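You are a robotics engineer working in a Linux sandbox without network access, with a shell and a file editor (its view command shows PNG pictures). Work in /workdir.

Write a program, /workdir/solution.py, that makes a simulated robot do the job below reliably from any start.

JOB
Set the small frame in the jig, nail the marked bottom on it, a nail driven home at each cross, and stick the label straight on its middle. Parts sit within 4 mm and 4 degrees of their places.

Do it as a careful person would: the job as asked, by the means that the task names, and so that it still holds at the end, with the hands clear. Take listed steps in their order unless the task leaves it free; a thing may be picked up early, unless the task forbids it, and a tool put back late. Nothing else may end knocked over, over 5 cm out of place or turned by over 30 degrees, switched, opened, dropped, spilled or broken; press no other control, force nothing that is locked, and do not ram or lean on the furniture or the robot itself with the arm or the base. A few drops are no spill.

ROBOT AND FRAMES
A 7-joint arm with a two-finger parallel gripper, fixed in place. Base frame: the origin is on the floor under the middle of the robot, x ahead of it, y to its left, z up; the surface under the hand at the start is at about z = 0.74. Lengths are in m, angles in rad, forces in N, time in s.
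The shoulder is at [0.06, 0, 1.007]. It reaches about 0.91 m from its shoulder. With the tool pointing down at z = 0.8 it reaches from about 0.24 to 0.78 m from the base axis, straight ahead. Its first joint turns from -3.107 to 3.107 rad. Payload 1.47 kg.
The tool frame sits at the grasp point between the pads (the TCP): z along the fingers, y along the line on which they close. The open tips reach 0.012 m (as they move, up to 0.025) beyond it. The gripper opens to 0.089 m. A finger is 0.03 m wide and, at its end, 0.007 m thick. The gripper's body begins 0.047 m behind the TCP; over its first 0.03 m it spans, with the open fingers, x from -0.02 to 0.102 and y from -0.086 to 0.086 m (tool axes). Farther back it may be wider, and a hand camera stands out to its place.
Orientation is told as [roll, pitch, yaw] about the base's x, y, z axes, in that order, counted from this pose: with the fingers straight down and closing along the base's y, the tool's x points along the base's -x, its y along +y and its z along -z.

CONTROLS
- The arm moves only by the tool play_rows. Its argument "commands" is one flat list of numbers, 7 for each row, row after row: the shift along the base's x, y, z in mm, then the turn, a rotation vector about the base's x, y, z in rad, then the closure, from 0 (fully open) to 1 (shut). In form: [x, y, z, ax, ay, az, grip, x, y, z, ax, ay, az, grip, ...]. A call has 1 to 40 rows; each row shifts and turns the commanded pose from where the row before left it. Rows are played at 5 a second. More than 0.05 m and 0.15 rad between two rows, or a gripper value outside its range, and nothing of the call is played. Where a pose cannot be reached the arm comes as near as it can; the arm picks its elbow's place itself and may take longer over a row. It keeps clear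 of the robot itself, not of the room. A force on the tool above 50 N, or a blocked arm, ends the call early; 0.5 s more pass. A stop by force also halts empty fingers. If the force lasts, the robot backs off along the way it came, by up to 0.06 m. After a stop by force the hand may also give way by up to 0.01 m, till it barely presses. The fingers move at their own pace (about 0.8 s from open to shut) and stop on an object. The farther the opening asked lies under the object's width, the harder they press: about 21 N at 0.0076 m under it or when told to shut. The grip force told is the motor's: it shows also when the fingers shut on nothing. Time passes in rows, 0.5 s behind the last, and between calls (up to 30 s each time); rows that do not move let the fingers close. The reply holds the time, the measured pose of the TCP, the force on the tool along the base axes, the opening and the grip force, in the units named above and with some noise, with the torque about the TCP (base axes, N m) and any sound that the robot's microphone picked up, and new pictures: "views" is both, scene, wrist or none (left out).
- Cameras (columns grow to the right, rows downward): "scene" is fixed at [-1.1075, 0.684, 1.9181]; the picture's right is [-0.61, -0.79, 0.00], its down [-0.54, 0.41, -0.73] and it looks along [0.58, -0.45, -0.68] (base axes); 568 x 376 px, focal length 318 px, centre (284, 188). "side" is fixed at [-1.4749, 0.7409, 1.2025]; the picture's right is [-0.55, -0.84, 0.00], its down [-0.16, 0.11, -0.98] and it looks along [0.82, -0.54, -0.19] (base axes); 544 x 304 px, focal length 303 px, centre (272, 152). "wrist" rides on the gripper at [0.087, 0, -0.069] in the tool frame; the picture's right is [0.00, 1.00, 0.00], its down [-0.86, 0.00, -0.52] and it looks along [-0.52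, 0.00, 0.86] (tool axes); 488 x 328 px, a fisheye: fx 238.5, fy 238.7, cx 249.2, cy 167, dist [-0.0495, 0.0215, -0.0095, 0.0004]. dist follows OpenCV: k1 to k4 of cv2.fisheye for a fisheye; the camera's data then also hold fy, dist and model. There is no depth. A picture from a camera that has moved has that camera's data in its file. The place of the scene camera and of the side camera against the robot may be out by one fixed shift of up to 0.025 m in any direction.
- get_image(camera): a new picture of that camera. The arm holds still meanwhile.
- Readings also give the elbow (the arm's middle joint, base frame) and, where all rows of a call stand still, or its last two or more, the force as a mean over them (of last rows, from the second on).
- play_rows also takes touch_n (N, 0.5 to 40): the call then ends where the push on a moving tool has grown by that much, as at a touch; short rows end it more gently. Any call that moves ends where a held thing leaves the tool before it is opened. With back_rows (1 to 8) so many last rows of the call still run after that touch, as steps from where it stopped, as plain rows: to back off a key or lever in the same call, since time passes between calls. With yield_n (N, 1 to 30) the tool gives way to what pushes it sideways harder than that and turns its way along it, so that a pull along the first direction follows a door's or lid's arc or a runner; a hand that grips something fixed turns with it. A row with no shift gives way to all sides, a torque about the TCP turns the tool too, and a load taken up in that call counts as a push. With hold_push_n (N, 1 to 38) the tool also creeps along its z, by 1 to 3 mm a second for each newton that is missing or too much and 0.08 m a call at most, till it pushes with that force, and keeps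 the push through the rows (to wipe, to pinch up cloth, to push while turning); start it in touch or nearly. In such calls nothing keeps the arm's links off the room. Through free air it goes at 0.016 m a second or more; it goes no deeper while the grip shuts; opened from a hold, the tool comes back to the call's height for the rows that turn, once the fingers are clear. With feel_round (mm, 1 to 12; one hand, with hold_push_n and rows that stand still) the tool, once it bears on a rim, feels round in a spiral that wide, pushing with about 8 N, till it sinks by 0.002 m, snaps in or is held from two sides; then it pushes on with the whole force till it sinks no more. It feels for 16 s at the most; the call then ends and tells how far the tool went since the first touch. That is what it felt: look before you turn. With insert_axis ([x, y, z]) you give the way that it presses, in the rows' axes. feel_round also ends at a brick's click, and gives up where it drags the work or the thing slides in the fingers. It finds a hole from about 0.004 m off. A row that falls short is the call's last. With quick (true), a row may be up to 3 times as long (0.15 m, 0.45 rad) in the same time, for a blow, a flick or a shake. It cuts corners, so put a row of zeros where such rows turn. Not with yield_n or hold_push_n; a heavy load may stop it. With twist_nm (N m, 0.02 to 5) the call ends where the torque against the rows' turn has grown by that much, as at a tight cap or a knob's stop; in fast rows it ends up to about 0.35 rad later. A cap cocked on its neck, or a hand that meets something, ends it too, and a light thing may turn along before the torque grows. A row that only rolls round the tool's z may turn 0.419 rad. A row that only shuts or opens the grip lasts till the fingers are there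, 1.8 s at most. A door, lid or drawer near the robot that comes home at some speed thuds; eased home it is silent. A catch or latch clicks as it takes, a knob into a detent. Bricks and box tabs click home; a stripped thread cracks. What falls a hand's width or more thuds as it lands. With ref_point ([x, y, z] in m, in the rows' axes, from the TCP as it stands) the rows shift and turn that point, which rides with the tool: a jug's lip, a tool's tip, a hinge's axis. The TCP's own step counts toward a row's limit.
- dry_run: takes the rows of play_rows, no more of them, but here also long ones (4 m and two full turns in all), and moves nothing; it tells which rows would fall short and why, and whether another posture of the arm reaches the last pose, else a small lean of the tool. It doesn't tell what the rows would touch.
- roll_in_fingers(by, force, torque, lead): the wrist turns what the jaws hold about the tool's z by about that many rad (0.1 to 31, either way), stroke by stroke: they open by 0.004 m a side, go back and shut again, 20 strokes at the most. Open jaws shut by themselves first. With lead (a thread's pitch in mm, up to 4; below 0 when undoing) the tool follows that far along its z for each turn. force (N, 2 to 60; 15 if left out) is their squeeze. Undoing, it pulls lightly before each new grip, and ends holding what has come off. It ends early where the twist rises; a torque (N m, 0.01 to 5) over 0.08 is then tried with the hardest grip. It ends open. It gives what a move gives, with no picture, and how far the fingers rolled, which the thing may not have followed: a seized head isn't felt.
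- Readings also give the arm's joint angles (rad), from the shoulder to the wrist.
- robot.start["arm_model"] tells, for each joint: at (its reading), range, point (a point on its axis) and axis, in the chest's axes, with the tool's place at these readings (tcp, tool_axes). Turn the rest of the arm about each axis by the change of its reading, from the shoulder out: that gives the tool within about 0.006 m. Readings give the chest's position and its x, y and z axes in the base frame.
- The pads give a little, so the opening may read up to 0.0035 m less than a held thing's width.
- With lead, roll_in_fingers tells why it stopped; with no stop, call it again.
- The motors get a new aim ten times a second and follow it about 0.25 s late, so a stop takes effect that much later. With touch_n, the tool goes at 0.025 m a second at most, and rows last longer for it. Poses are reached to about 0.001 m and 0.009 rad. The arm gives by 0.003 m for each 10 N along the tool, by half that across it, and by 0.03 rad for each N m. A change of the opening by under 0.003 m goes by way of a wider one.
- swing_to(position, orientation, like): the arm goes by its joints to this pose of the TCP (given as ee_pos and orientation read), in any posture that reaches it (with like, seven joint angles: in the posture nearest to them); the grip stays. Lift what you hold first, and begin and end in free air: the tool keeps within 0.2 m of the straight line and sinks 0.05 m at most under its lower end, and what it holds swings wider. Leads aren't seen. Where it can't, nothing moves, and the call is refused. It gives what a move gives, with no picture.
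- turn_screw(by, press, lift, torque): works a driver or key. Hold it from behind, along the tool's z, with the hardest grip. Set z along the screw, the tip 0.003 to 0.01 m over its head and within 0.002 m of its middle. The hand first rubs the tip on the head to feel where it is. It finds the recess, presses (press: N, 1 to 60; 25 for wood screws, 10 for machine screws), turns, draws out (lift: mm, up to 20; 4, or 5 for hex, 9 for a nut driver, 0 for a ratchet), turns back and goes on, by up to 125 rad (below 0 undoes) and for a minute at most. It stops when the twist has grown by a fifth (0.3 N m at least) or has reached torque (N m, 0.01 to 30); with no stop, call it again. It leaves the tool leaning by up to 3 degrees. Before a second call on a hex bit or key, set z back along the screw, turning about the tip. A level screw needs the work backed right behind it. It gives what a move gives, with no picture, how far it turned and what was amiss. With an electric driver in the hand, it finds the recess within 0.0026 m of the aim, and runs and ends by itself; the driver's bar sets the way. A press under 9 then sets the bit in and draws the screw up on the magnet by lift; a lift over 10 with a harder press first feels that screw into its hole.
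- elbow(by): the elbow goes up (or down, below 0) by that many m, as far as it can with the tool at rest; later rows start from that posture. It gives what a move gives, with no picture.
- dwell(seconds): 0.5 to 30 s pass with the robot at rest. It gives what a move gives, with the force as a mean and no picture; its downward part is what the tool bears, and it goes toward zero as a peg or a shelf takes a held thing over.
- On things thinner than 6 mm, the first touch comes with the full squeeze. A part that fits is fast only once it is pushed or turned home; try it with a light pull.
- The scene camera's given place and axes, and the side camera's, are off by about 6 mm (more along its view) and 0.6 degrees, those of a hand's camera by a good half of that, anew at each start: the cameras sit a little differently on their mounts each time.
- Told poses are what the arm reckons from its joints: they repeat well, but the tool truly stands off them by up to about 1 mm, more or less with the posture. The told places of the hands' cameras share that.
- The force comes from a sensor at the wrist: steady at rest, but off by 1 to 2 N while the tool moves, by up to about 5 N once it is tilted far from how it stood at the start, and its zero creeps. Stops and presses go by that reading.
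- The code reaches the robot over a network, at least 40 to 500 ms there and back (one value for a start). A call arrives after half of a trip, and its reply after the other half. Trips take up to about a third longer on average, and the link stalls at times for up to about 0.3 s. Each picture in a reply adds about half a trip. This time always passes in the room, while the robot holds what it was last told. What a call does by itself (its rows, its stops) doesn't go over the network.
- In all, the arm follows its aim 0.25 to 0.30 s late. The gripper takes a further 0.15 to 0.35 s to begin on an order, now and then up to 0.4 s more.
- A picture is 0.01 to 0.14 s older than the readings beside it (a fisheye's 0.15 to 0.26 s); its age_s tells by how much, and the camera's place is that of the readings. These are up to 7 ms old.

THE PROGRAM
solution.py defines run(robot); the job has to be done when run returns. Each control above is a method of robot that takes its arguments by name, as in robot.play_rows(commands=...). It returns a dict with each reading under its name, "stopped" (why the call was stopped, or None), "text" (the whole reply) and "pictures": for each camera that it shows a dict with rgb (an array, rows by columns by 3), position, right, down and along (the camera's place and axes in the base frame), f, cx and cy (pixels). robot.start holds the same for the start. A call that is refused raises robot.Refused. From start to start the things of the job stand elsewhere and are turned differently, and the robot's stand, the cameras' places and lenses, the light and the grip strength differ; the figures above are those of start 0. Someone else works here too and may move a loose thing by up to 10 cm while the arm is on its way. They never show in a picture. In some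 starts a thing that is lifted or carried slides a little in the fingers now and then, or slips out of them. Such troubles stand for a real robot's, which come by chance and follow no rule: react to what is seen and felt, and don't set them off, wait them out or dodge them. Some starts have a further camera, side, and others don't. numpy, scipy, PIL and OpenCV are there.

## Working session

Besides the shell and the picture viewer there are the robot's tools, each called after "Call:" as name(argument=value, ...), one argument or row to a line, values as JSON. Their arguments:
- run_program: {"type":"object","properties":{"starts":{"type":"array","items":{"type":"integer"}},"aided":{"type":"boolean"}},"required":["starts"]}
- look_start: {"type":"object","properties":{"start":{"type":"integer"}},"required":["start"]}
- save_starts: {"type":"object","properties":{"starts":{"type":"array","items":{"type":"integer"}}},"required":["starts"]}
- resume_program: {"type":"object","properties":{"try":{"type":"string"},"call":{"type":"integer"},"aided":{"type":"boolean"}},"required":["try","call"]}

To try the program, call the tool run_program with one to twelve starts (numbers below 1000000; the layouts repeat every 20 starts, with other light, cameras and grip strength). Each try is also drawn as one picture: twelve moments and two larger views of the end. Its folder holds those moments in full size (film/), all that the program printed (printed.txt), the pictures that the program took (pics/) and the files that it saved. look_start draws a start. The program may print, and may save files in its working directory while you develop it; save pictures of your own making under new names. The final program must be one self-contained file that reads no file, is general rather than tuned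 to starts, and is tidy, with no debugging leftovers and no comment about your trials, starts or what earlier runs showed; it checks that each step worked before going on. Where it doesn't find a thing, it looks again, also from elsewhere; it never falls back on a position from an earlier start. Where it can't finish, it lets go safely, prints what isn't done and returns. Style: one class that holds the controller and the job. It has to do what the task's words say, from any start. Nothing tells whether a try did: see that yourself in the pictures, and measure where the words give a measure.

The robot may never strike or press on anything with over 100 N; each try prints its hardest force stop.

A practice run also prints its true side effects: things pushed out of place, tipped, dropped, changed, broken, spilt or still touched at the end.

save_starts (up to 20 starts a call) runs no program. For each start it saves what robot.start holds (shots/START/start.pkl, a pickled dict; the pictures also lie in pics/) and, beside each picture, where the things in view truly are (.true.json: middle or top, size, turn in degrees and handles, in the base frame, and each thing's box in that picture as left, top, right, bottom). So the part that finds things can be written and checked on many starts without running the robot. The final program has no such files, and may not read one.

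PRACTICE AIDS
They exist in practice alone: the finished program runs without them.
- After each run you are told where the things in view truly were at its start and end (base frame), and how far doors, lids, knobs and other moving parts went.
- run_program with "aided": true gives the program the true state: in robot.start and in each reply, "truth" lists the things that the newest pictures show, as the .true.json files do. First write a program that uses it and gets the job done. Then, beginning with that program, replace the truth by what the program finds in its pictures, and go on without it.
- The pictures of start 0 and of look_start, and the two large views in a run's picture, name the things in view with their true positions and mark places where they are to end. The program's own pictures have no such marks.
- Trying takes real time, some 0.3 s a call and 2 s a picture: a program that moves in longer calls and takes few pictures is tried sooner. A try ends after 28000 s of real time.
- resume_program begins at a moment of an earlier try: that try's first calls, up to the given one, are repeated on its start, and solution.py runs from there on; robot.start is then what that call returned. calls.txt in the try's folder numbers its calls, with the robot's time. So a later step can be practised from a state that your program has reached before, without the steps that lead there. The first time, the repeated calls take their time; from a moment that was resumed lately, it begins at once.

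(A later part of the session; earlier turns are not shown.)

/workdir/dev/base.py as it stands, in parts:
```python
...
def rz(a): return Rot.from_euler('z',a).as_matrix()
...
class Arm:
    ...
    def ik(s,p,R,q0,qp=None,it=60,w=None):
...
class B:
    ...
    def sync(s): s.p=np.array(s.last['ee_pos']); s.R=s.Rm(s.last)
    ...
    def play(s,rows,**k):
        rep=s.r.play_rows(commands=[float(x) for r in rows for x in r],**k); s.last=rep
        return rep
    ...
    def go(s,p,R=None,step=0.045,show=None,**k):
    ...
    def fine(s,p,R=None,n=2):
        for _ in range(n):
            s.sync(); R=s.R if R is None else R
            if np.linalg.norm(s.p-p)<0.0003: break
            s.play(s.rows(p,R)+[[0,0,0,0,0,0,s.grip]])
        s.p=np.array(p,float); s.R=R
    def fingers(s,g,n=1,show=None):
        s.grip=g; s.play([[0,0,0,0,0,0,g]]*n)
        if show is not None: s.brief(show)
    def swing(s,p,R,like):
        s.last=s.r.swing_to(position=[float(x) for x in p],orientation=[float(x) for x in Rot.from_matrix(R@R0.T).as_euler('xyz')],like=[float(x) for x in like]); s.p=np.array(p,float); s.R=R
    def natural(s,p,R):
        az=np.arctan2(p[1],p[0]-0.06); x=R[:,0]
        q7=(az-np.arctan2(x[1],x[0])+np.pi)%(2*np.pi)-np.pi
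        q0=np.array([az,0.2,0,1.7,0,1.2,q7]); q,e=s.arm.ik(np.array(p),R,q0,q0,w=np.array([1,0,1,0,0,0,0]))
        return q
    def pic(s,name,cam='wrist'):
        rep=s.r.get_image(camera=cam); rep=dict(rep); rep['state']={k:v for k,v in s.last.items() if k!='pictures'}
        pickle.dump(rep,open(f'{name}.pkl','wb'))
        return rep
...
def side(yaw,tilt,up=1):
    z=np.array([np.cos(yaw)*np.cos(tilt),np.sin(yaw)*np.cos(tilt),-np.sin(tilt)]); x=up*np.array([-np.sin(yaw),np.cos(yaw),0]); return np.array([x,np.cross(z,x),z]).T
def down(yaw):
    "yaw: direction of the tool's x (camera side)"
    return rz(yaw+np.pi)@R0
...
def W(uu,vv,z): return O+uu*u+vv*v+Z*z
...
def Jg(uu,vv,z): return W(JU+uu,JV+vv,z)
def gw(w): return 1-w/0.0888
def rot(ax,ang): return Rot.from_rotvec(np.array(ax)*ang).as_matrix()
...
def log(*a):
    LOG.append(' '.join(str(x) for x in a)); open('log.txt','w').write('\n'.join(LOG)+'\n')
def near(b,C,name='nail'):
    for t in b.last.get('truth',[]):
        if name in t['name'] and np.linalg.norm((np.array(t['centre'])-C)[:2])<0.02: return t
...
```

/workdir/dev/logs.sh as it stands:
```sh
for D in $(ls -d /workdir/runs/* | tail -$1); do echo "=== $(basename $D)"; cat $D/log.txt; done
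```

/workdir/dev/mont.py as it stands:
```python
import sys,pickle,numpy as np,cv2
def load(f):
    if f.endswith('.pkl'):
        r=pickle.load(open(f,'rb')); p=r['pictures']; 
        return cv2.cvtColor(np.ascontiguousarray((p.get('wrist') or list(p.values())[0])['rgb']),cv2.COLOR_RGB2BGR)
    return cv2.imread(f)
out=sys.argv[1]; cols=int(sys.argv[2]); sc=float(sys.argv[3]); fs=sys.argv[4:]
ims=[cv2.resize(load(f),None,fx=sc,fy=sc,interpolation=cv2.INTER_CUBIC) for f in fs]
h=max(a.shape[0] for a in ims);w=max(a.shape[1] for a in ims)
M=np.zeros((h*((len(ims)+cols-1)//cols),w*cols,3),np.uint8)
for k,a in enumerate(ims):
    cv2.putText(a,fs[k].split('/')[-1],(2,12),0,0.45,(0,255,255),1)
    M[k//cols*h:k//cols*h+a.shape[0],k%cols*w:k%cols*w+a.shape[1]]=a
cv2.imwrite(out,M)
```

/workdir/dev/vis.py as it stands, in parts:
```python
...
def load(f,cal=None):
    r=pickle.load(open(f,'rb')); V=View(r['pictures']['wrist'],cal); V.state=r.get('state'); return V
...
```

```bash
cd /workdir; cat > dev/exp4.py <<'EOF'

def test(b,cases,verbose=1):
    for n,((i,j),(L,TH,he,Fs,sg)) in enumerate(zip([(0,1),(1,1),(-1,1),(0,-1),(1,-1),(-1,-1)],cases)):
        C=Jg(0.082*i,0.0023+0.0545*j-0.002*j,0.804+0.0256)
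        rad=np.array([C[0]-0.06,C[1],0]); rad/=np.linalg.norm(rad)
        e={'in':-rad,'out':rad,'tan':np.cross(Z,rad)}[sg]; tan=np.cross(e,Z)
        R=down(np.arctan2(rad[1],rad[0])-np.pi/2*(sg!='tan'))
        off=-R[:,2]*(0.0232-L); log('---',L,TH,he,Fs,sg)
        N=W(0.5448+0.042*i,-0.0853+0.02*j,0.7866)+off
        b.grip=gw(0.012)
        b.go(N+Z*0.06,R); b.go(N-R[:,2]*0.02,R); b.fine(N,R)
        b.fingers(1,3)
        b.go(b.p+Z*0.015,step=0.01); b.go(N+Z*0.07)
        C=C+off
        b.go(C+Z*0.03); b.go(C+Z*0.004,views='wrist'); 
        t=near(b,C)
        if t is None: log('lost'); continue
        gap=t['foot_top_z'][0]-0.804; C=C+Z*(b.last['ee_pos'][2]-C[2]-gap)
        b.fine(C+Z*0.001)
        def state():
            Rm=b.Rm(b.last); Q=np.array(b.last['ee_pos'])+0.0232*Rm[:,2]; Lh=(0.8296-Q[2])/-Rm[2,2]
            y=Rm[:,1]*np.sign(Rm[:,1]@e)
            return Q-Lh*Rm[:,2]-y*max(0,b.last['gripper_width']-0.0033)/2,Lh,np.arcsin(-Rm[:,2]@e),np.array(b.last.get('mean force',b.last['force']))
        P=state()[0]
        def still(): return [[0,0,0,0,0,0,b.grip]]*2
        b.play([[0,0,-1,0,0,0,1]]+[[*(-rad*0.3)[:2],-1.1,0,0,0,1]]*4+still())
        def show(tag):
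            h,Lh,th,F=state(); t=near(b,C); s='none'
            if t: d=np.array(t['centre'])-P; s=f"n({d@e*1e3:.1f},{d@tan*1e3:.1f}) t{t['tilt']} z{t['foot_top_z'][0]}"
            log(f"{tag} th{th:.2f} h({(h-P)@e*1e3:.1f},{(h-P)@tan*1e3:.1f}) L{Lh*1e3:.1f} F({F@e:.1f},{F@tan:.1f},{F[2]:.1f}) w{b.last['gripper_width']*1e3:.1f}",s,(b.last['stopped'] or '')[:50])
        def step(Fz,dth,he=0,gain=0.8,dz=0,de=0,n=2):
            h,Lh,th,F=state(); dF=Fz-F[2]
            m=(P+e*he-h)*1000*gain*[1,1,0]-rad*0.19*dF-Z*(dF/1.45+dz)+e*de
            b.play([[*(m/n),*(-tan*dth/n),b.grip]]*n+still(),ref_point=[float(x) for x in h-np.array(b.last['ee_pos'])])
        if state()[1]>0.0048: show('deep'); b.fingers(gw(0.03),2); b.sync(); b.go(b.p+Z*0.06); continue
        step(6.5,0.1,he)
        for k in range(20):
            if n<verbose: show('tilt')
            h,Lh,th,F=state()
            if th>TH-0.02: break
            step(7.5+(F@e>1.2)*1.5,min(0.06,TH-th),he)
        step(9.3,0,he); show('ready')
        for Fz in Fs:
            L0=state()[1]; step(Fz,0,he,gain=0.3,n=3); show(Fz)
            t=near(b,C)
            if t['foot_top_z'][0]<0.8025: break
        for k in range(3):
            b.last=b.r.dwell(seconds=10)
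            if n<verbose or k==2: show('hold')
        b.sync(); b.fingers(gw(0.03),2);  b.sync(); b.go(b.p+Z*0.04); show('rel')
        b.go(b.p+Z*0.02,R)
EOF
cat dev/base.py dev/exp4.py > solution.py; cat >> solution.py <<'EOF'
def run(robot):
    b=B(robot); b.brief=lambda *a:None; b.truth=lambda *a:None
    Fs=[10.3,11.2,12,12.5,13]
    test(b,[(0.003,0.3,-0.001,Fs,'in'),(0.003,0.36,-0.001,Fs,'in'),(0.0025,0.36,-0.001,Fs,'in'),(0.003,0.3,-0.001,Fs,'out'),(0.003,0.3,-0.001,Fs,'tan'),(0.0025,0.36,-0.001,Fs,'tan')],2)
EOF
```

```text
(no output)
```

Call:
resume_program(
  try="026_start260",
  call=48,
  aided=true,
)

```text
start 260: the program ran to its end; ended at 373 s after 135 calls; force stops 0; side effects: none; picture: runs/040_start260/film.png
truly, at the start (base frame, m): small frame middle [0.034, 0.636, 0.763], turned -62.0 degrees; marked bottom middle [0.154, 0.748, 0.788], turned -45.0 degrees; paper label middle [0.655, 0.373, 0.816], turned -27.0 degrees; peen hammer middle [0.436, 0.17, 0.788], turned -45.0 degrees
truly, at the end (base frame, m): small frame middle [0.324, 0.493, 0.775], turned -45.0 degrees; marked bottom middle [0.323, 0.491, 0.801], turned -45.0 degrees; wire nail middle [0.284, 0.453, 0.805], turned -164.0 degrees; wire nail middle [0.303, 0.587, 0.805], turned -32.0 degrees; wire nail middle [0.365, 0.503, 0.805], turned 63.0 degrees; wire nail middle [0.42, 0.473, 0.805], turned -34.0 degrees; paper label middle [0.655, 0.373, 0.816], turned -27.0 degrees; peen hammer middle [0.436, 0.17, 0.788], turned -45.0 degrees; leaflet middle [0.48, 0.782, 0.873], turned -48.0 degrees
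```

```bash
cd /workdir; bash dev/logs.sh 1
```

```text
=== 040_start260
--- 0.003 0.3 -0.001 [10.3, 11.2, 12, 12.5, 13] in
lost
--- 0.003 0.36 -0.001 [10.3, 11.2, 12, 12.5, 13] in
tilt th0.10 h(0.0,-0.4) L3.3 F(0.0,-0.3,5.6) w3.5 n(0.0,0.0) t2 z0.804 
tilt th0.17 h(-0.3,-0.4) L3.7 F(0.8,-0.1,6.9) w3.5 n(0.0,0.0) t2 z0.804 
tilt th0.22 h(-0.6,0.4) L4.0 F(1.4,-0.4,8.1) w3.5 n(0.0,0.0) t1 z0.804 
tilt th0.28 h(-0.9,0.6) L4.0 F(2.7,0.0,8.5) w3.5 n(-0.8,0.6) t1 z0.804 
tilt th0.34 h(-0.4,0.3) L4.1 F(3.5,-0.0,8.9) w3.5 n(-0.8,0.6) t4 z0.804 
ready th0.34 h(-0.6,0.3) L4.1 F(3.4,-0.1,8.8) w3.5 n(-1.4,-0.2) t4 z0.804 
10.3 th0.35 h(-0.7,0.2) L4.2 F(3.1,0.5,9.7) w3.5 n(-1.4,-0.2) t4 z0.804 
11.2 th0.35 h(-1.0,0.2) L4.2 F(3.6,0.6,11.1) w3.5 n(-1.4,-0.2) t3 z0.804 
12 th0.35 h(-0.8,-0.3) L5.4 F(3.1,0.6,11.0) w3.5 n(-1.4,-0.2) t5 z0.802 
hold th0.34 h(2.1,-0.8) L8.5 F(3.6,0.1,8.8) w3.1 n(-1.4,-0.2) t15 z0.803 
hold th0.34 h(1.8,-0.7) L8.7 F(3.0,-0.1,7.8) w3.1 n(-1.4,-0.2) t16 z0.803 
hold th0.34 h(1.7,-0.7) L8.9 F(2.4,-0.0,7.3) w3.1 n(-1.4,-0.2) t17 z0.803 
rel th0.34 h(-22.8,-0.4) L-29.0 F(-0.1,0.3,0.2) w30.0 n(-1.2,-1.6) t87 z0.802 
--- 0.0025 0.36 -0.001 [10.3, 11.2, 12, 12.5, 13] in
ready th0.35 h(-1.3,0.1) L4.1 F(3.3,0.9,8.8) w3.5 n(-1.3,-1.2) t3 z0.804 
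10.3 th0.35 h(-1.5,0.1) L4.2 F(3.0,0.6,9.8) w3.5 n(-2.2,-0.8) t3 z0.804 
11.2 th0.35 h(-1.0,0.0) L4.3 F(2.8,1.0,10.7) w3.5 n(-1.3,-1.2) t4 z0.803 
12 th0.35 h(2.2,-0.7) L7.8 F(3.7,0.4,8.4) w3.1 n(-1.3,-1.2) t15 z0.803 
12.5 th0.35 h(2.4,-0.7) L10.6 F(3.7,-0.1,8.1) w3.1 n(-1.3,-1.2) t17 z0.803 
13 th0.35 h(3.1,0.2) L14.3 F(2.8,0.5,8.1) w3.1 n(-0.9,-0.2) t19 z0.803 
hold th0.35 h(2.6,0.0) L14.8 F(1.3,0.6,7.0) w3.1 n(-2.2,-0.8) t22 z0.803 
rel th0.34 h(-18.6,0.1) L-20.1 F(0.5,-0.1,-0.6) w30.0 n(-2.2,-0.8) t87 z0.802 
--- 0.003 0.3 -0.001 [10.3, 11.2, 12, 12.5, 13] out
ready th0.30 h(-1.0,0.3) L4.2 F(2.5,0.0,9.5) w3.9 n(-1.7,1.3) t2 z0.804 
10.3 th0.30 h(-0.8,0.3) L4.3 F(2.5,-0.0,9.4) w3.5 n(-1.7,1.3) t2 z0.804 
11.2 th0.30 h(-0.7,0.2) L4.3 F(2.7,0.1,10.9) w3.5 n(-1.7,1.3) t2 z0.804 
12 th0.30 h(-1.2,-0.3) L7.4 F(2.6,-0.3,7.7) w3.1 n(-4.4,0.4) t13 z0.803 
12.5 th0.30 h(-0.8,-0.2) L11.7 F(3.2,-0.3,7.6) w3.1 n(-4.4,0.4) t16 z0.803 
13 th0.31 h(-0.8,-0.3) L15.0 F(2.8,-0.7,7.8) w3.1 n(-4.4,0.4) t17 z0.803 
hold th0.31 h(-1.7,-0.0) L15.6 F(0.3,-0.3,8.3) w3.1 n(-6.7,0.4) t20 z0.803 
rel th0.31 h(-28.6,-0.3) L-20.1 F(-0.1,-0.4,-0.4) w30.0 n(-6.2,-1.0) t87 z0.803 
--- 0.003 0.3 -0.001 [10.3, 11.2, 12, 12.5, 13] tan
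deep th-0.00 h(0.3,0.8) L4.9 F(0.5,-0.3,6.0) w3.1 n(-0.4,0.1) t2 z0.804 
--- 0.0025 0.36 -0.001 [10.3, 11.2, 12, 12.5, 13] tan
ready th0.36 h(-0.5,0.4) L4.8 F(4.7,-0.5,9.6) w3.5 n(-2.6,0.5) t6 z0.803 
10.3 th0.36 h(-0.7,0.2) L4.6 F(4.6,-0.3,9.6) w3.5 n(-2.6,0.5) t6 z0.803 
11.2 th0.36 h(-0.8,0.2) L4.6 F(4.1,0.3,10.8) w3.5 n(-2.6,0.5) t7 z0.803 
12 th0.36 h(-0.9,0.1) L5.7 F(4.0,-0.1,11.2) w3.5 n(-3.6,0.8) t7 z0.802 
hold th0.36 h(-0.4,-0.1) L8.7 F(4.0,1.9,7.0) w3.5 n(-3.6,0.8) t8 z0.799 
rel th0.36 h(-28.2,-3.8) L-27.4 F(0.4,-0.3,-0.7) w30.0 n(-3.6,0.8) t7 z0.799 
```

```bash
cd /workdir; cat > dev/exp5.py <<'EOF'

def test(b,cases):
    for (i,j),(L,rows,d,lat) in zip([(0,1),(1,1),(-1,1),(0,-1),(1,-1),(-1,-1)],cases):
        C=Jg(0.082*i,0.0023+0.0545*j-0.003*j,0.804+0.0256)
        rad=np.array([C[0]-0.06,C[1],0]); rad/=np.linalg.norm(rad); tan=np.cross(Z,rad)
        R=down(np.arctan2(rad[1],rad[0]))
        off=-R[:,2]*(0.0232-L)
        N=W(0.5448+0.042*i,-0.0853+0.02*j,0.7866)+off
        b.grip=gw(0.012)
        b.go(N+Z*0.06,R); b.go(N-R[:,2]*0.02,R); b.fine(N,R)
        b.fingers(1,3)
        b.go(b.p+Z*0.015,step=0.01); b.go(N+Z*0.07)
        C=C+off
        b.go(C+Z*0.03); b.go(C+Z*0.004,views='wrist'); 
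        t=near(b,C)
        if t is None: log('lost'); continue
        gap=t['foot_top_z'][0]-0.804; C=C+Z*(b.last['ee_pos'][2]-C[2]-gap); n0=np.array(t['centre'])
        top=C+Z*(sum(rows)-d)/1000; b.go(top); b.fine(top)
        if np.linalg.norm(b.last['ee_pos']-top)>0.002: log('short'); b.sync(); continue
        lat=list(lat)+[0]*9
        b.play([[*(-rad*l)[:2],-x,0,0,0,1] for x,l in zip(rows+[0,0],lat)],quick=max(rows)>49)
        def s():
            T=np.array(b.last['ee_pos'])-C; F=np.array(b.last.get('mean force',b.last['force'])); t=near(b,C); q='none'
            if t: e=np.array(t['centre'])-n0; q=f"n({e@rad*1e3:.1f},{e@tan*1e3:.1f}) t{t['tilt']} z{t['foot_top_z'][0]}"
            return f"T({T@rad*1e3:.1f},{T@tan*1e3:.1f},{T[2]*1e3:.1f}) F({F@rad:.1f},{F@tan:.1f},{F[2]:.1f}) {q}"
        s1=s(); b.last=b.r.dwell(seconds=10); s2=s()
        b.sync(); b.fingers(gw(0.012),2);  b.sync(); b.go(b.p+Z*0.04); log((rows,d,lat[:len(rows)]),s1,'|',s2,'| rel',s().split(')',2)[2])
EOF
cat dev/base.py dev/exp5.py > solution.py; cat >> solution.py <<'EOF'
def run(robot):
    b=B(robot); b.brief=lambda *a:None; b.truth=lambda *a:None
    test(b,[(0.005,[10]*4,14,[0,0,0,2]),(0.005,[15]*4,19,[0,0,0,2]),(0.004,[20]*4,22,[0,0,0,2]),(0.005,[10]*4,16,[0,0,0,2]),(0.005,[15]*4,19,[0,0,0,2]),(0.004,[30]*3,22,[0,0,1.5])])
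EOF
```

```text
(no output)
```

Call:
resume_program(
  try="026_start260",
  call=48,
  aided=true,
)

```text
start 260: the program ran to its end; ended at 219 s after 82 calls; force stops 0; side effects: none; picture: runs/041_start260/film.png
truly, at the start (base frame, m): small frame middle [0.034, 0.636, 0.763], turned -62.0 degrees; marked bottom middle [0.154, 0.748, 0.788], turned -45.0 degrees; paper label middle [0.655, 0.373, 0.816], turned -27.0 degrees; peen hammer middle [0.436, 0.17, 0.788], turned -45.0 degrees
truly, at the end (base frame, m): small frame middle [0.324, 0.495, 0.775], turned -45.0 degrees; marked bottom middle [0.325, 0.494, 0.801], turned -45.0 degrees; wire nail middle [0.294, 0.469, 0.805], turned -13.0 degrees; wire nail middle [0.352, 0.414, 0.805], turned -22.0 degrees; wire nail middle [0.352, 0.632, 0.741], turned -150.0 degrees; wire nail middle [0.486, 0.306, 0.771], turned -34.0 degrees; wire nail middle [0.427, 0.485, 0.805], turned -30.0 degrees; paper label middle [0.655, 0.373, 0.816], turned -27.0 degrees; peen hammer middle [0.436, 0.17, 0.788], turned -45.0 degrees; leaflet middle [0.48, 0.782, 0.873], turned -48.0 degrees
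```

```bash
cd /workdir; bash dev/logs.sh 1
```

```text
=== 041_start260
lost
([15, 15, 15, 15], 19, [0, 0, 0, 2]) T(0.9,-0.1,-13.6) F(0.7,-0.3,8.2) n(1.4,-0.2) t3 z0.804 | T(0.7,-0.0,-13.6) F(0.3,-0.4,8.0) n(1.4,-0.2) t4 z0.804 | rel  n(14.4,0.9) t93 z0.802
([20, 20, 20, 20], 22, [0, 0, 0, 2]) T(0.3,1.2,-17.0) F(0.2,1.2,7.1) n(0.2,2.2) t4 z0.804 | T(0.2,0.7,-17.1) F(-0.2,1.1,6.9) n(0.5,1.3) t4 z0.804 | rel  none
([10, 10, 10, 10], 16, [0, 0, 0, 2]) T(0.2,-0.8,-9.9) F(0.7,-0.2,8.5) n(0.0,0.0) t3 z0.804 | T(-0.1,-0.7,-9.9) F(0.4,-0.3,8.4) n(0.0,0.0) t3 z0.804 | rel  n(12.1,0.4) t88 z0.802
([15, 15, 15, 15], 19, [0, 0, 0, 2]) T(0.2,0.3,-13.6) F(0.3,0.0,8.2) n(0.0,0.0) t1 z0.804 | T(0.2,0.3,-13.6) F(-0.0,0.1,8.3) n(0.0,0.0) t1 z0.804 | rel  n(13.5,3.5) t88 z0.802
lost
```

```bash
cd /workdir; sed -n 48,66p runs/041_start260/calls.txt | cut -c1-220; tail -12 runs/041_start260/calls.txt | cut -c1-220; ls runs/041_start260/pics
```

```text
48 77.8 s get_image
49 79.6 s play_rows
50 80.5 s play_rows
51 81.5 s play_rows
52 82.4 s play_rows
53 84.0 s play_rows
54 85.0 s play_rows
55 86.1 s play_rows
56 87.9 s play_rows
57 88.8 s play_rows
58 90.8 s play_rows
59 91.7 s play_rows
60 92.7 s play_rows
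61 93.7 s play_rows
62 95.5 s play_rows
63 96.4 s play_rows
64 97.6 s play_rows
65 99.1 s play_rows
66 100.1 s play_rows
119 205.3 s dwell
120 207.1 s play_rows
121 207.9 s play_rows
122 209.1 s play_rows
123 210.0 s play_rows
124 211.0 s play_rows
125 211.9 s play_rows
126 213.7 s play_rows
127 214.8 s play_rows
128 215.7 s play_rows
129 217.7 s play_rows
130 218.6 s play_rows
063_wrist.json
063_wrist.png
073_wrist.json
073_wrist.png
084_wrist.json
084_wrist.png
104_wrist.json
104_wrist.png
122_wrist.json
122_wrist.png
141_wrist.json
141_wrist.png
159_wrist.json
159_wrist.png
```

```bash
cd /workdir; python dev/mont.py /tmp/a.png 2 1.5 runs/041_start260/pics/073_wrist.png runs/041_start260/pics/084_wrist.png runs/041_start260/pics/159_wrist.png runs/040_start260/pics/07*_wrist.png; ls runs/040_start260/pics | head -4
```

```text
063_wrist.json
063_wrist.png
074_wrist.json
074_wrist.png
```

View /tmp/a.png

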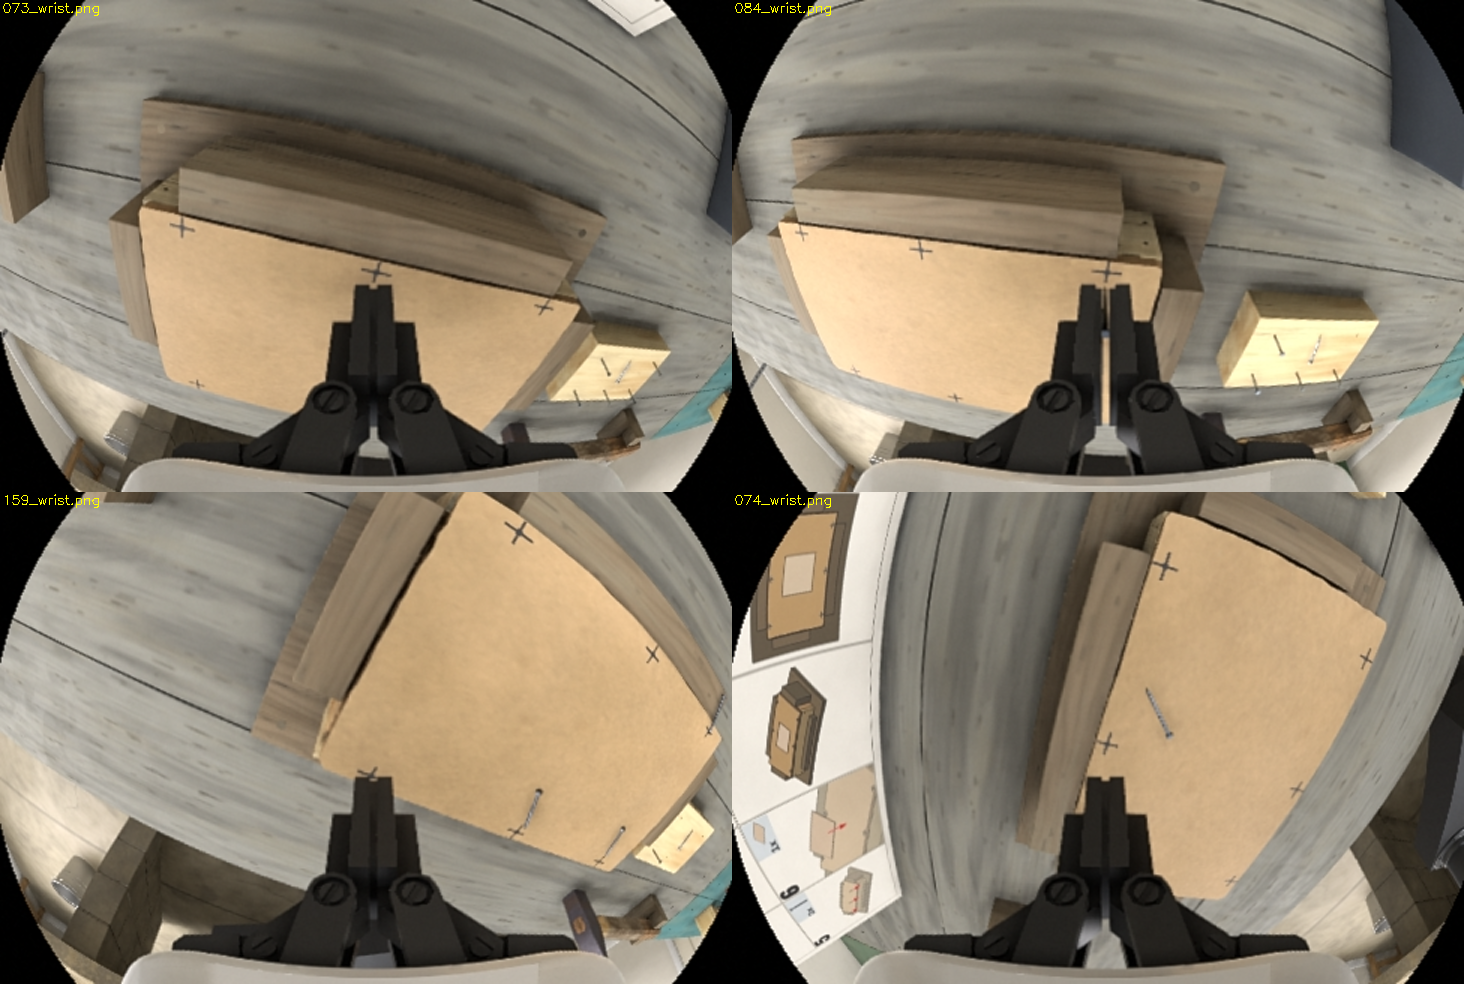

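```bash
cd /workdir; cat dev/base.py > solution.py; cat >> solution.py <<'EOF'
def run(robot):
    b=B(robot); b.brief=lambda *a:None; b.truth=lambda *a:None
    R=down(a+np.pi/2); p=W(0.5448,-0.0853,0.93); b.swing(p,R,b.natural(p,R))
    def rel(tag):
        T=np.array(b.last['ee_pos']); Rm=b.Rm(b.last); t=near(b,T)
        if b.last['gripper_width']<0.001 or t is None: return f"{tag}:LOST w{b.last['gripper_width']*1e3:.1f} {(b.last['stopped'] or '')[:90]}"
        d=Rm.T@(np.array(t['centre'])-T)*1e3
        return f"{tag}:({d[0]:.0f},{d[1]:.0f},L{36-d[2]:.0f})t{t['tilt']}"
    for n,(i,j) in enumerate([(0,1),(1,1),(-1,1),(0,-1),(1,-1),(-1,-1)]):
        L=0.013; off=-R[:,2]*(0.0232-L)
        N=W(0.5448+0.042*i,-0.0853+0.02*j,0.7866)+off
        b.grip=gw(0.012)
        b.play(b.rows(N+Z*0.06,R)+b.rows(N,R,step=0.02,p0=N+Z*0.06,Rs=R)+[[0,0,0,0,0,0,b.grip]]+[[0,0,0,0,0,0,1]]*3); b.grip=1; b.p=N; b.R=R
        out=[f"g{b.last['finger_force']}"]
        b.go(N+Z*0.07,step=0.02,views='wrist'); out.append(rel('up'))
        b.go(Jg(0.082*i,0.05*j,0.87),views='wrist'); out.append(rel('over'))
        if n==0:
            b.go(b.p,rot(u,0.4)@R,views='wrist'); out.append(rel('pitch')); b.go(b.p,R)
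        b.go(Jg(0.082*i,0.05*j,0.80),views='wrist',step=0.015); out.append(rel('down'))
        b.go(Jg(0.03*i,0.02*j,0.80),step=0.015); b.fingers(gw(0.012)); b.go(b.p+Z*0.08)
        log(*out)
EOF
```

```text
(no output)
```

Call:
run_program(
  starts=[380,400,420,440,460,480,500,520],
  aided=true,
)

```text
start 380: the program ran to its end; ended at 95 s after 45 calls; force stops 3, the hardest at 57 N; side effects: none; picture: runs/042_start380/film.png
truly, at the start (base frame, m): small frame middle [0.034, 0.636, 0.763], turned -62.0 degrees; marked bottom middle [0.154, 0.748, 0.788], turned -45.0 degrees; paper label middle [0.655, 0.373, 0.816], turned -27.0 degrees
truly, at the end (base frame, m): small frame middle [0.034, 0.636, 0.763], turned -62.0 degrees; marked bottom middle [0.154, 0.748, 0.788], turned -45.0 degrees; wire nail middle [0.282, 0.489, 0.753], turned -40.0 degrees; wire nail middle [0.465, 0.288, 0.774], turned -45.0 degrees; wire nail middle [0.324, 0.447, 0.753], turned -40.0 degrees; wire nail middle [0.306, 0.522, 0.753], turned -50.0 degrees; wire nail middle [0.355, 0.517, 0.753], turned -17.0 degrees; wire nail middle [0.405, 0.472, 0.753], turned -76.0 degrees; paper label middle [0.655, 0.373, 0.816], turned -27.0 degrees; peen hammer middle [0.436, 0.17, 0.788], turned -45.0 degrees; leaflet middle [0.48, 0.782, 0.873], turned -48.0 degrees; label feeder middle [0.679, 0.42, 0.777], turned -27.0 degrees

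start 400: the program ran to its end; ended at 93 s after 45 calls; force stops 2, the hardest at 56 N; side effects: none; picture: runs/042_start400/film.png
truly, at the start (base frame, m): small frame middle [0.034, 0.636, 0.763], turned -62.0 degrees; marked bottom middle [0.154, 0.748, 0.788], turned -45.0 degrees; paper label middle [0.655, 0.373, 0.816], turned -27.0 degrees; peen hammer middle [0.436, 0.17, 0.788], turned -45.0 degrees
truly, at the end (base frame, m): small frame middle [0.034, 0.636, 0.763], turned -62.0 degrees; marked bottom middle [0.154, 0.748, 0.788], turned -45.0 degrees; wire nail middle [0.303, 0.469, 0.753], turned -45.0 degrees; wire nail middle [0.308, 0.521, 0.753], turned -44.0 degrees; wire nail middle [0.325, 0.502, 0.753], turned -63.0 degrees; wire nail middle [0.402, 0.478, 0.753], turned -97.0 degrees; paper label middle [0.655, 0.373, 0.816], turned -27.0 degrees; peen hammer middle [0.436, 0.17, 0.788], turned -45.0 degrees; leaflet middle [0.48, 0.782, 0.873], turned -48.0 degrees; label feeder middle [0.679, 0.42, 0.777], turned -27.0 degrees

start 420: the program ran to its end; ended at 97 s after 45 calls; force stops 3, the hardest at 56 N; side effects: none; picture: runs/042_start420/film.png
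truly, at the start (base frame, m): small frame middle [0.034, 0.636, 0.763], turned -62.0 degrees; marked bottom middle [0.154, 0.748, 0.788], turned -45.0 degrees; paper label middle [0.655, 0.373, 0.816], turned -27.0 degrees; peen hammer middle [0.436, 0.17, 0.788], turned -45.0 degrees
truly, at the end (base frame, m): small frame middle [0.034, 0.636, 0.763], turned -62.0 degrees; marked bottom middle [0.154, 0.748, 0.788], turned -45.0 degrees; wire nail middle [0.305, 0.521, 0.753], turned -53.0 degrees; wire nail middle [0.353, 0.519, 0.753], turned -24.0 degrees; wire nail middle [0.407, 0.478, 0.753], turned -106.0 degrees; peen hammer middle [0.436, 0.17, 0.788], turned -45.0 degrees; leaflet middle [0.48, 0.782, 0.873], turned -48.0 degrees; label feeder middle [0.679, 0.42, 0.777], turned -27.0 degrees

start 440: the program ran to its end; ended at 91 s after 45 calls; force stops 2, the hardest at 57 N; side effects: none; picture: runs/042_start440/film.png
truly, at the start (base frame, m): small frame middle [0.034, 0.636, 0.763], turned -62.0 degrees; marked bottom middle [0.154, 0.748, 0.788], turned -45.0 degrees; paper label middle [0.655, 0.373, 0.816], turned -27.0 degrees; peen hammer middle [0.436, 0.17, 0.788], turned -45.0 degrees
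truly, at the end (base frame, m): small frame middle [0.034, 0.636, 0.763], turned -62.0 degrees; marked bottom middle [0.154, 0.748, 0.788], turned -45.0 degrees; wire nail middle [0.302, 0.469, 0.753], turned -40.0 degrees; wire nail middle [0.323, 0.449, 0.753], turned -42.0 degrees; wire nail middle [0.306, 0.52, 0.753], turned -50.0 degrees; wire nail middle [0.347, 0.518, 0.753], turned -44.0 degrees; wire nail middle [0.351, 0.471, 0.753], turned -15.0 degrees; paper label middle [0.655, 0.373, 0.816], turned -27.0 degrees; peen hammer middle [0.436, 0.17, 0.788], turned -45.0 degrees; leaflet middle [0.48, 0.782, 0.873], turned -48.0 degrees; label feeder middle [0.679, 0.42, 0.777], turned -27.0 degrees

start 460: the program ran to its end; ended at 82 s after 45 calls; force stops 3, the hardest at 56 N; side effects: none; picture: runs/042_start460/film.png
truly, at the start (base frame, m): small frame middle [0.034, 0.636, 0.763], turned -62.0 degrees; marked bottom middle [0.154, 0.748, 0.788], turned -45.0 degrees; paper label middle [0.655, 0.373, 0.816], turned -27.0 degrees; peen hammer middle [0.436, 0.17, 0.788], turned -45.0 degrees
truly, at the end (base frame, m): small frame middle [0.034, 0.636, 0.763], turned -62.0 degrees; marked bottom middle [0.154, 0.748, 0.788], turned -45.0 degrees; wire nail middle [0.277, 0.495, 0.753], turned -61.0 degrees; wire nail middle [0.297, 0.474, 0.753], turned -59.0 degrees; wire nail middle [0.307, 0.524, 0.753], turned -43.0 degrees; wire nail middle [0.345, 0.518, 0.753], turned -45.0 degrees; wire nail middle [0.402, 0.464, 0.753], turned -23.0 degrees; peen hammer middle [0.436, 0.17, 0.788], turned -45.0 degrees; leaflet middle [0.48, 0.782, 0.873], turned -48.0 degrees; label feeder middle [0.679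, 0.42, 0.777], turned -27.0 degrees

start 480: the program ran to its end; ended at 90 s after 45 calls; force stops 3, the hardest at 58 N; side effects: none; picture: runs/042_start480/film.png
truly, at the start (base frame, m): small frame middle [0.034, 0.636, 0.763], turned -62.0 degrees; marked bottom middle [0.154, 0.748, 0.788], turned -45.0 degrees; paper label middle [0.655, 0.373, 0.816], turned -27.0 degrees
truly, at the end (base frame, m): small frame middle [0.034, 0.636, 0.763], turned -62.0 degrees; marked bottom middle [0.154, 0.748, 0.788], turned -45.0 degrees; wire nail middle [0.307, 0.522, 0.753], turned -55.0 degrees; wire nail middle [0.344, 0.517, 0.753], turned -40.0 degrees; wire nail middle [0.411, 0.482, 0.753], turned -142.0 degrees; paper label middle [0.655, 0.373, 0.816], turned -27.0 degrees; peen hammer middle [0.436, 0.17, 0.788], turned -45.0 degrees; leaflet middle [0.48, 0.782, 0.873], turned -48.0 degrees; label feeder middle [0.679, 0.42, 0.777], turned -27.0 degrees

start 500: the program ran to its end; ended at 97 s after 45 calls; force stops 2, the hardest at 58 N; side effects: none; picture: runs/042_start500/film.png
truly, at the start (base frame, m): small frame middle [0.034, 0.636, 0.763], turned -62.0 degrees; marked bottom middle [0.154, 0.748, 0.788], turned -45.0 degrees; paper label middle [0.655, 0.373, 0.816], turned -27.0 degrees; peen hammer middle [0.436, 0.17, 0.788], turned -45.0 degrees
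truly, at the end (base frame, m): small frame middle [0.034, 0.636, 0.763], turned -62.0 degrees; marked bottom middle [0.154, 0.748, 0.788], turned -45.0 degrees; wire nail middle [0.302, 0.469, 0.753], turned -40.0 degrees; wire nail middle [0.323, 0.449, 0.753], turned -45.0 degrees; wire nail middle [0.306, 0.52, 0.753], turned -49.0 degrees; wire nail middle [0.343, 0.519, 0.753], turned -55.0 degrees; wire nail middle [0.4, 0.479, 0.753], turned -99.0 degrees; paper label middle [0.655, 0.373, 0.816], turned -27.0 degrees; peen hammer middle [0.436, 0.17, 0.788], turned -45.0 degrees; leaflet middle [0.48, 0.782, 0.873], turned -48.0 degrees; label feeder middle [0.679, 0.42, 0.777], turned -27.0 degrees

start 520: the program ran to its end; ended at 88 s after 45 calls; force stops 2, the hardest at 56 N; side effects: none; picture: runs/042_start520/film.png
truly, at the start (base frame, m): small frame middle [0.034, 0.636, 0.763], turned -62.0 degrees; marked bottom middle [0.154, 0.748, 0.788], turned -45.0 degrees; paper label middle [0.655, 0.373, 0.816], turned -27.0 degrees
truly, at the end (base frame, m): small frame middle [0.034, 0.636, 0.763], turned -62.0 degrees; marked bottom middle [0.154, 0.748, 0.788], turned -45.0 degrees; wire nail middle [0.324, 0.447, 0.753], turned -41.0 degrees; wire nail middle [0.307, 0.521, 0.753], turned -46.0 degrees; wire nail middle [0.326, 0.501, 0.753], turned -58.0 degrees; wire nail middle [0.403, 0.475, 0.753], turned -89.0 degrees; paper label middle [0.655, 0.373, 0.816], turned -27.0 degrees; peen hammer middle [0.436, 0.17, 0.788], turned -45.0 degrees; leaflet middle [0.48, 0.782, 0.873], turned -48.0 degrees; label feeder middle [0.679, 0.42, 0.777], turned -27.0 degrees
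```

```bash
cd /workdir; bash dev/logs.sh 8
```

```text
=== 042_start380
g24.6 up:(1,-0,L13)t3 over:(1,-0,L13)t3 pitch:(0,0,L13)t26 down:(0,0,L13)t5
g24.9 up:(-1,0,L14)t3 over:(-2,-0,L14)t3 down:(-2,-0,L15)t4
g24.6 up:(0,-0,L15)t4 over:(0,0,L15)t4 down:(0,-0,L14)t6
g0.1 up:LOST w0.0  over:LOST w0.0  down:LOST w0.0 
g24.9 up:(2,-0,L15)t5 over:(2,-0,L15)t5 down:(2,0,L15)t5
g24.7 up:(2,0,L16)t5 over:(2,-0,L15)t5 down:(2,-0,L15)t5
=== 042_start400
g21.0 up:(0,-0,L13)t3 over:(-0,0,L14)t3 pitch:(0,0,L14)t26 down:(0,-0,L13)t3
g20.5 up:(-0,0,L12)t3 over:(0,0,L13)t3 down:(0,0,L13)t5
g21.3 up:(0,0,L14)t5 over:(-0,0,L14)t5 down:(-0,-1,L13)t7
g21.1 up:(2,-0,L16)t5 over:(2,-0,L16)t6 down:(2,0,L16)t6
g21.2 up:(2,-0,L16)t5 over:(1,-0,L16)t5 down:(2,-0,L16)t5
g20.6 up:(2,-0,L15)t6 over:(2,-1,L16)t6 down:(2,-0,L15)t6
=== 042_start420
g22.7 up:(-0,1,L14)t3 over:(0,0,L13)t3 pitch:(-0,-0,L13)t26 down:(-0,-0,L13)t4
g22.5 up:(1,-0,L15)t2 over:(1,-1,L15)t2 down:(1,-0,L14)t4
g23.2 up:(-0,1,L15)t4 over:(0,0,L15)t4 down:(0,0,L15)t4
g23.0 up:(1,1,L14)t3 over:(1,1,L14)t3 down:(2,1,L14)t3
g22.9 up:(1,0,L14)t3 over:(0,0,L14)t3 down:(-0,0,L14)t3
g22.6 up:(1,0,L13)t3 over:(0,0,L14)t3 down:(1,0,L13)t3
=== 042_start440
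g24.1 up:(0,0,L13)t3 over:(1,0,L13)t3 pitch:(1,1,L14)t26 down:(2,1,L13)t5
g24.0 up:(-5,-0,L9)t3 over:(-5,0,L8)t3 down:(-5,1,L8)t3
g24.1 up:(1,0,L14)t2 over:(1,0,L15)t2 down:(1,0,L15)t4
g23.8 up:(2,0,L15)t5 over:(3,0,L15)t5 down:(2,1,L15)t5
g24.2 up:(2,-0,L15)t6 over:(2,-0,L15)t6 down:(2,0,L16)t6
g23.8 up:(2,-1,L15)t5 over:(2,0,L15)t5 down:(1,0,L15)t6
=== 042_start460
g25.2 up:(-0,1,L14)t4 over:(-0,-1,L14)t4 pitch:(0,-1,L16)t27 down:(-1,-0,L15)t5
g24.8 up:(-6,0,L7)t3 over:(-6,-1,L8)t3 down:(-6,-1,L7)t4
g24.4 up:(1,-0,L14)t4 over:(0,-1,L15)t4 down:(1,-1,L15)t6
g25.2 up:(0,-0,L13)t4 over:(1,-1,L13)t4 down:(0,0,L13)t4
g24.2 up:(-1,-0,L13)t3 over:(-0,-0,L13)t3 down:(-1,-1,L14)t3
g24.5 up:(1,-0,L14)t3 over:(0,-0,L14)t3 down:(-0,-0,L14)t3
=== 042_start480
g23.5 up:(-0,-1,L13)t3 over:(0,-0,L13)t3 pitch:(0,0,L14)t26 down:(0,-1,L14)t4
g23.5 up:(-4,-1,L12)t3 over:(-5,-1,L12)t3 down:(-6,-1,L12)t4
g23.9 up:(1,-0,L15)t3 over:(1,-1,L15)t3 down:(1,-0,L15)t4
g23.7 up:(1,-0,L13)t3 over:(1,-0,L13)t3 down:(0,-0,L13)t3
g23.8 up:(0,-1,L12)t3 over:(0,-0,L12)t3 down:(0,-0,L13)t3
g24.3 up:(0,-1,L12)t3 over:(0,-1,L12)t3 down:(0,-0,L12)t3
=== 042_start500
g24.7 up:(1,-0,L14)t3 over:(1,-0,L14)t3 pitch:(1,-0,L14)t26 down:(0,-0,L13)t5
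g24.7 up:(-7,-0,L11)t3 over:(-8,-0,L11)t3 down:(-6,-0,L11)t4
g24.8 up:(-0,0,L15)t4 over:(-0,0,L15)t4 down:(-1,0,L16)t6
g24.5 up:(1,-0,L15)t7 over:(2,-1,L16)t7 down:(2,-0,L15)t7
g7.8 up:(2,0,L16)t8 over:(2,0,L15)t8 down:(2,0,L15)t8
g24.6 up:(1,-0,L16)t7 over:(2,-1,L15)t7 down:(1,0,L15)t7
=== 042_start520
g24.6 up:(1,0,L13)t4 over:(0,0,L13)t4 pitch:(-0,0,L13)t27 down:(-0,0,L13)t4
g25.1 up:(0,1,L14)t3 over:(0,0,L14)t3 down:(0,0,L14)t5
g24.6 up:(-0,-0,L14)t4 over:(0,-0,L14)t4 down:(-1,0,L15)t5
g25.1 up:(3,-0,L16)t6 over:(3,0,L16)t6 down:(3,-0,L15)t6
g25.1 up:(2,0,L15)t6 over:(2,0,L16)t6 down:(2,-0,L16)t6
g24.4 up:(3,-0,L16)t5 over:(3,0,L16)t5 down:(2,1,L16)t5
```

```bash
cd /workdir; cat dev/base.py > solution.py; cat >> solution.py <<'EOF'
def run(robot):
    b=B(robot); b.brief=lambda *a:None; b.truth=lambda *a:None
    R=down(a+np.pi/2); p=W(0.5448,-0.0853,0.93); b.swing(p,R,b.natural(p,R))
    L=0.013; off=-R[:,2]*(0.0232-L)
    N=W(0.5448,-0.0853+0.02,0.7866)+off
    b.grip=gw(0.012)
    b.play(b.rows(N+Z*0.06,R)+b.rows(N,R,step=0.02,p0=N+Z*0.06,Rs=R)+[[0,0,0,0,0,0,b.grip]]+[[0,0,0,0,0,0,1]]*5); b.grip=1; b.p=N; b.R=R
    log(b.last['finger_force'])
EOF
grep -h -o "g[0-9.]* *$" runs/025_*/printed.txt runs/021_*/printed.txt | tr '\n' ' '; for d in runs/025_* runs/021_*; do echo -n "$d: "; head -c 150 $d/printed.txt | tr '\n' ' '; echo; done
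```

```text
g19.4   g19.2   g19.0   g19.3   g18.8   g19.1   g19.3   g19.1   g19.1   g19.0   g18.1   g24.9   g24.9   g25.4   g25.0   g24.6   g24.8   g24.4   g25.6   g25.3   g24.6   g24.8   g25.7   g25.3   g24.7   g0.1   g24.7   g24.8   g25.1   g25.9   g25.1   g24.6   g24.5   g24.7   g24.7   g24.5   g24.7   g24.6   g24.7   g24.7   g0.0   g21.5   g21.1   g21.4   g20.8   g20.6   g21.0   g20.6   g19.9   g20.8   g20.6   g21.4   g20.3   g0.0   g25.1   g25.2   g24.7   g23.9   g25.0   g24.7   g25.3   g25.1   g25.2   g25.5   g24.8   g0.1   g24.9   g24.4   g24.6   g25.3   g24.8   g24.5   g24.8   g25.3   g24.3   g24.5   g24.8   g24.4   g24.1   g0.0   runs/025_start140: 21.1 0.0 3.5 True 
runs/025_start160: 21.2 0.0 3.6 True 
runs/025_start180: 22.7 0.0 3.6 True 
runs/025_start200: 20.2 0.0 3.7 True 
runs/025_start220: 19.6 0.0 3.6 True 
runs/025_start240: 21.3 0.0 3.4 True 
runs/025_start260: 16.1 0.0 3.4 True 
runs/025_start280: 19.4 0.0 3.6 True 
runs/025_start300: 17.3 0.0 3.7 True 
runs/025_start320: 17.8 0.0 3.8 True 
runs/025_start340: 20.5 0.0 3.7 True 
runs/025_start360: 19.6 0.0 3.6 True 
runs/021_start100: shut t10.5 J(245.3,-5.0,805.6) F(-0.2,-0.4,0.2) M(0.04,-0.05,0.00) w3.6 g19.4           wire nail J(-263.4,15.8,812) yaw -45.0 tilt 2 z [0.799, 0.825]
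runs/021_start120: shut t10.2 J(244.5,-5.7,805.3) F(0.2,0.1,0.1) M(-0.04,0.05,0.00) w3.6 g24.9           wire nail J(-264.1,15.0,810) yaw -45.0 tilt 5 z [0.796, 0.823] S
runs/021_start20: shut t9.9 J(245.7,-5.7,805.9) F(0.4,-0.0,-0.1) M(-0.00,0.06,0.00) w3.6 g24.7           wire nail J(-264.1,15.0,810) yaw -45.0 tilt 2 z [0.797, 0.824] 
runs/021_start40: shut t9.6 J(245.7,-5.3,805.5) F(-0.2,-0.0,-0.3) M(0.01,-0.04,0.00) w3.1 g21.5           wire nail J(-263.4,15.8,810) yaw -45.0 tilt 2 z [0.796, 0.823]
runs/021_start60: shut t9.7 J(245.2,-5.0,806.1) F(-0.1,-0.1,0.1) M(0.02,-0.02,0.00) w3.5 g25.1           wire nail J(-262.7,16.5,810) yaw -45.0 tilt 3 z [0.797, 0.823] 
runs/021_start80: shut t11.5 J(245.1,-4.3,806.5) F(0.5,0.3,0.5) M(-0.04,0.08,0.00) w3.6 g24.9           wire nail J(-263.4,15.8,810) yaw -45.0 tilt 3 z [0.797, 0.824] S
```

Call:
run_program(
  starts=[260,0],
  aided=true,
)

```text
start 260: the program ran to its end; ended at 6 s after 2 calls; force stops 0; side effects: nj nail4 is still touched; picture: runs/043_start260/film.png
truly, at the start (base frame, m): small frame middle [0.034, 0.636, 0.763], turned -62.0 degrees; marked bottom middle [0.154, 0.748, 0.788], turned -45.0 degrees; paper label middle [0.655, 0.373, 0.816], turned -27.0 degrees; peen hammer middle [0.436, 0.17, 0.788], turned -45.0 degrees
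truly, at the end (base frame, m): small frame middle [0.034, 0.636, 0.763], turned -62.0 degrees; marked bottom middle [0.154, 0.748, 0.788], turned -45.0 degrees; wire nail middle [0.435, 0.318, 0.774], turned -45.0 degrees; wire nail middle [0.465, 0.288, 0.774], turned -45.0 degrees; wire nail middle [0.495, 0.258, 0.774], turned -45.0 degrees; wire nail middle [0.464, 0.346, 0.774], turned -45.0 degrees; wire nail middle [0.493, 0.316, 0.774], turned -45.0 degrees; wire nail middle [0.523, 0.287, 0.774], turned -45.0 degrees; paper label middle [0.655, 0.373, 0.816], turned -27.0 degrees; peen hammer middle [0.436, 0.17, 0.788], turned -45.0 degrees; label feeder middle [0.679, 0.42, 0.777], turned -27.0 degrees

start 0: the program ran to its end; ended at 7 s after 2 calls; force stops 0; side effects: nj nail4 is still touched; picture: runs/043_start0/film.png
truly, at the start (base frame, m): small frame middle [0.034, 0.636, 0.763], turned -62.0 degrees; marked bottom middle [0.154, 0.748, 0.788], turned -45.0 degrees; paper label middle [0.655, 0.373, 0.816], turned -27.0 degrees; peen hammer middle [0.436, 0.17, 0.788], turned -45.0 degrees; label feeder middle [0.679, 0.42, 0.777], turned -27.0 degrees
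truly, at the end (base frame, m): small frame middle [0.034, 0.636, 0.763], turned -62.0 degrees; marked bottom middle [0.154, 0.748, 0.788], turned -45.0 degrees; wire nail middle [0.435, 0.318, 0.774], turned -45.0 degrees; wire nail middle [0.465, 0.288, 0.774], turned -45.0 degrees; wire nail middle [0.495, 0.258, 0.774], turned -45.0 degrees; wire nail middle [0.464, 0.346, 0.774], turned -45.0 degrees; wire nail middle [0.493, 0.317, 0.774], turned -45.0 degrees; wire nail middle [0.523, 0.287, 0.774], turned -45.0 degrees; paper label middle [0.655, 0.373, 0.816], turned -27.0 degrees; peen hammer middle [0.436, 0.17, 0.788], turned -45.0 degrees; label feeder middle [0.679, 0.42, 0.777], turned -27.0 degrees
```

```bash
cd /workdir; bash dev/logs.sh 2
```

```text
=== 043_start0
17.2
=== 043_start260
16.7
```

```bash
cd /workdir; cat dev/base.py > solution.py; cat >> solution.py <<'EOF'
def lab(b,tag):
    t=[t for t in b.last.get('truth',[]) if 'paper label' in t['name']]
    r=b.last; F=np.array(r.get('mean force',r['force'])); d=np.array(r['ee_pos'])-Jg(0,0,0); s=''
    if t:
        t=t[0]; e=np.array(t['centre'])-Jg(0,0,0); s=f"L({e@u*1e3:.1f},{e@v*1e3:.1f},{e[2]*1e3:.0f}) yaw{t['yaw']} tilt{t['tilt']} z{t['foot_top_z']} {t['size']}"
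    log(tag,f"T({d@u*1e3:.1f},{d@v*1e3:.1f},{d[2]*1e3:.1f}) F({F@u:.1f},{F@v:.1f},{F[2]:.1f}) w{r['gripper_width']*1e3:.1f} g{r['finger_force']}",(r['stopped'] or '')[:60],s,np.round(r['joint angles'],2) if tag=='sw' else '')
def run(robot):
    b=B(robot,None); b.brief=lambda *a:None
    b.arm=Arm(pickle.load(open('/workdir/shots/0/start.pkl','rb'))) if not hasattr(b,'arm') else b.arm
    Lc=np.array([0.655,0.373,0.816]); la=np.radians(-27); lv=rz(la)[:,1]
    T=0.35; R=side(la+np.pi/2,T)
    grip=Lc-lv*(0.030-0.008)
    tcp=grip-R[:,2]*0.0232
    p=tcp-lv*0.04+Z*0.08
    best=None
    for up in (1,-1):
        R=side(la+np.pi/2,T,up)
        for q0 in ([0.2,0.7,0.2,1.85,2.1,0.74,2.05],[0.2,0.7,0.2,1.85,-2.1,0.74,2.05],[0.8,0.7,0,1.85,-2.1,0.9,1],[0.2,0.7,0,1.85,2.1,0.9,-1],[0.2,0.7,0,1.85,2.1,0.9,-2]):
            q,e=b.arm.ik(p,R,q0); log(up,q.round(2),round(e,4))
    R=side(la+np.pi/2,T); q,e=b.arm.ik(p,R,[0.2,0.7,0.2,1.85,-2.1,0.74,2.05])
    b.go(b.p+Z*0.03); b.swing(p,R,q); lab(b,'sw')
    b.grip=gw(0.02); b.go(tcp-lv*0.03,R,step=0.02,views='both'); lab(b,'front')
    b.go(tcp,R,step=0.005,views='both'); lab(b,'in')
    b.fingers(1,3); b.pic('p0'); lab(b,'shut')
    for k in range(4):
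        b.go(b.p-lv*0.015+Z*0.005,step=0.005,views='wrist'); lab(b,'pull')
    b.go(b.p+Z*0.05,step=0.02,views='both'); lab(b,'up')
EOF
```

```text
(no output)
```

Call:
resume_program(
  try="024_start20",
  call=48,
  aided=true,
)

```text
start 20: the program ran to its end; ended at 97 s after 11 calls; force stops 0; side effects: nj label is still touched; picture: runs/044_start20/film.png
truly, at the start (base frame, m): small frame middle [0.034, 0.636, 0.763], turned -62.0 degrees; marked bottom middle [0.154, 0.748, 0.788], turned -45.0 degrees; paper label middle [0.655, 0.373, 0.816], turned -27.0 degrees; peen hammer middle [0.436, 0.17, 0.788], turned -45.0 degrees
truly, at the end (base frame, m): small frame middle [0.324, 0.494, 0.775], turned -45.0 degrees; marked bottom middle [0.323, 0.493, 0.801], turned -47.0 degrees; wire nail middle [0.464, 0.346, 0.774], turned -45.0 degrees; wire nail middle [0.493, 0.316, 0.774], turned -45.0 degrees; wire nail middle [0.523, 0.287, 0.774], turned -45.0 degrees; paper label middle [0.626, 0.316, 0.866], turned -29.0 degrees; label feeder middle [0.637, 0.336, 0.804], turned -29.0 degrees; peen hammer middle [0.436, 0.17, 0.788], turned -45.0 degrees
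```

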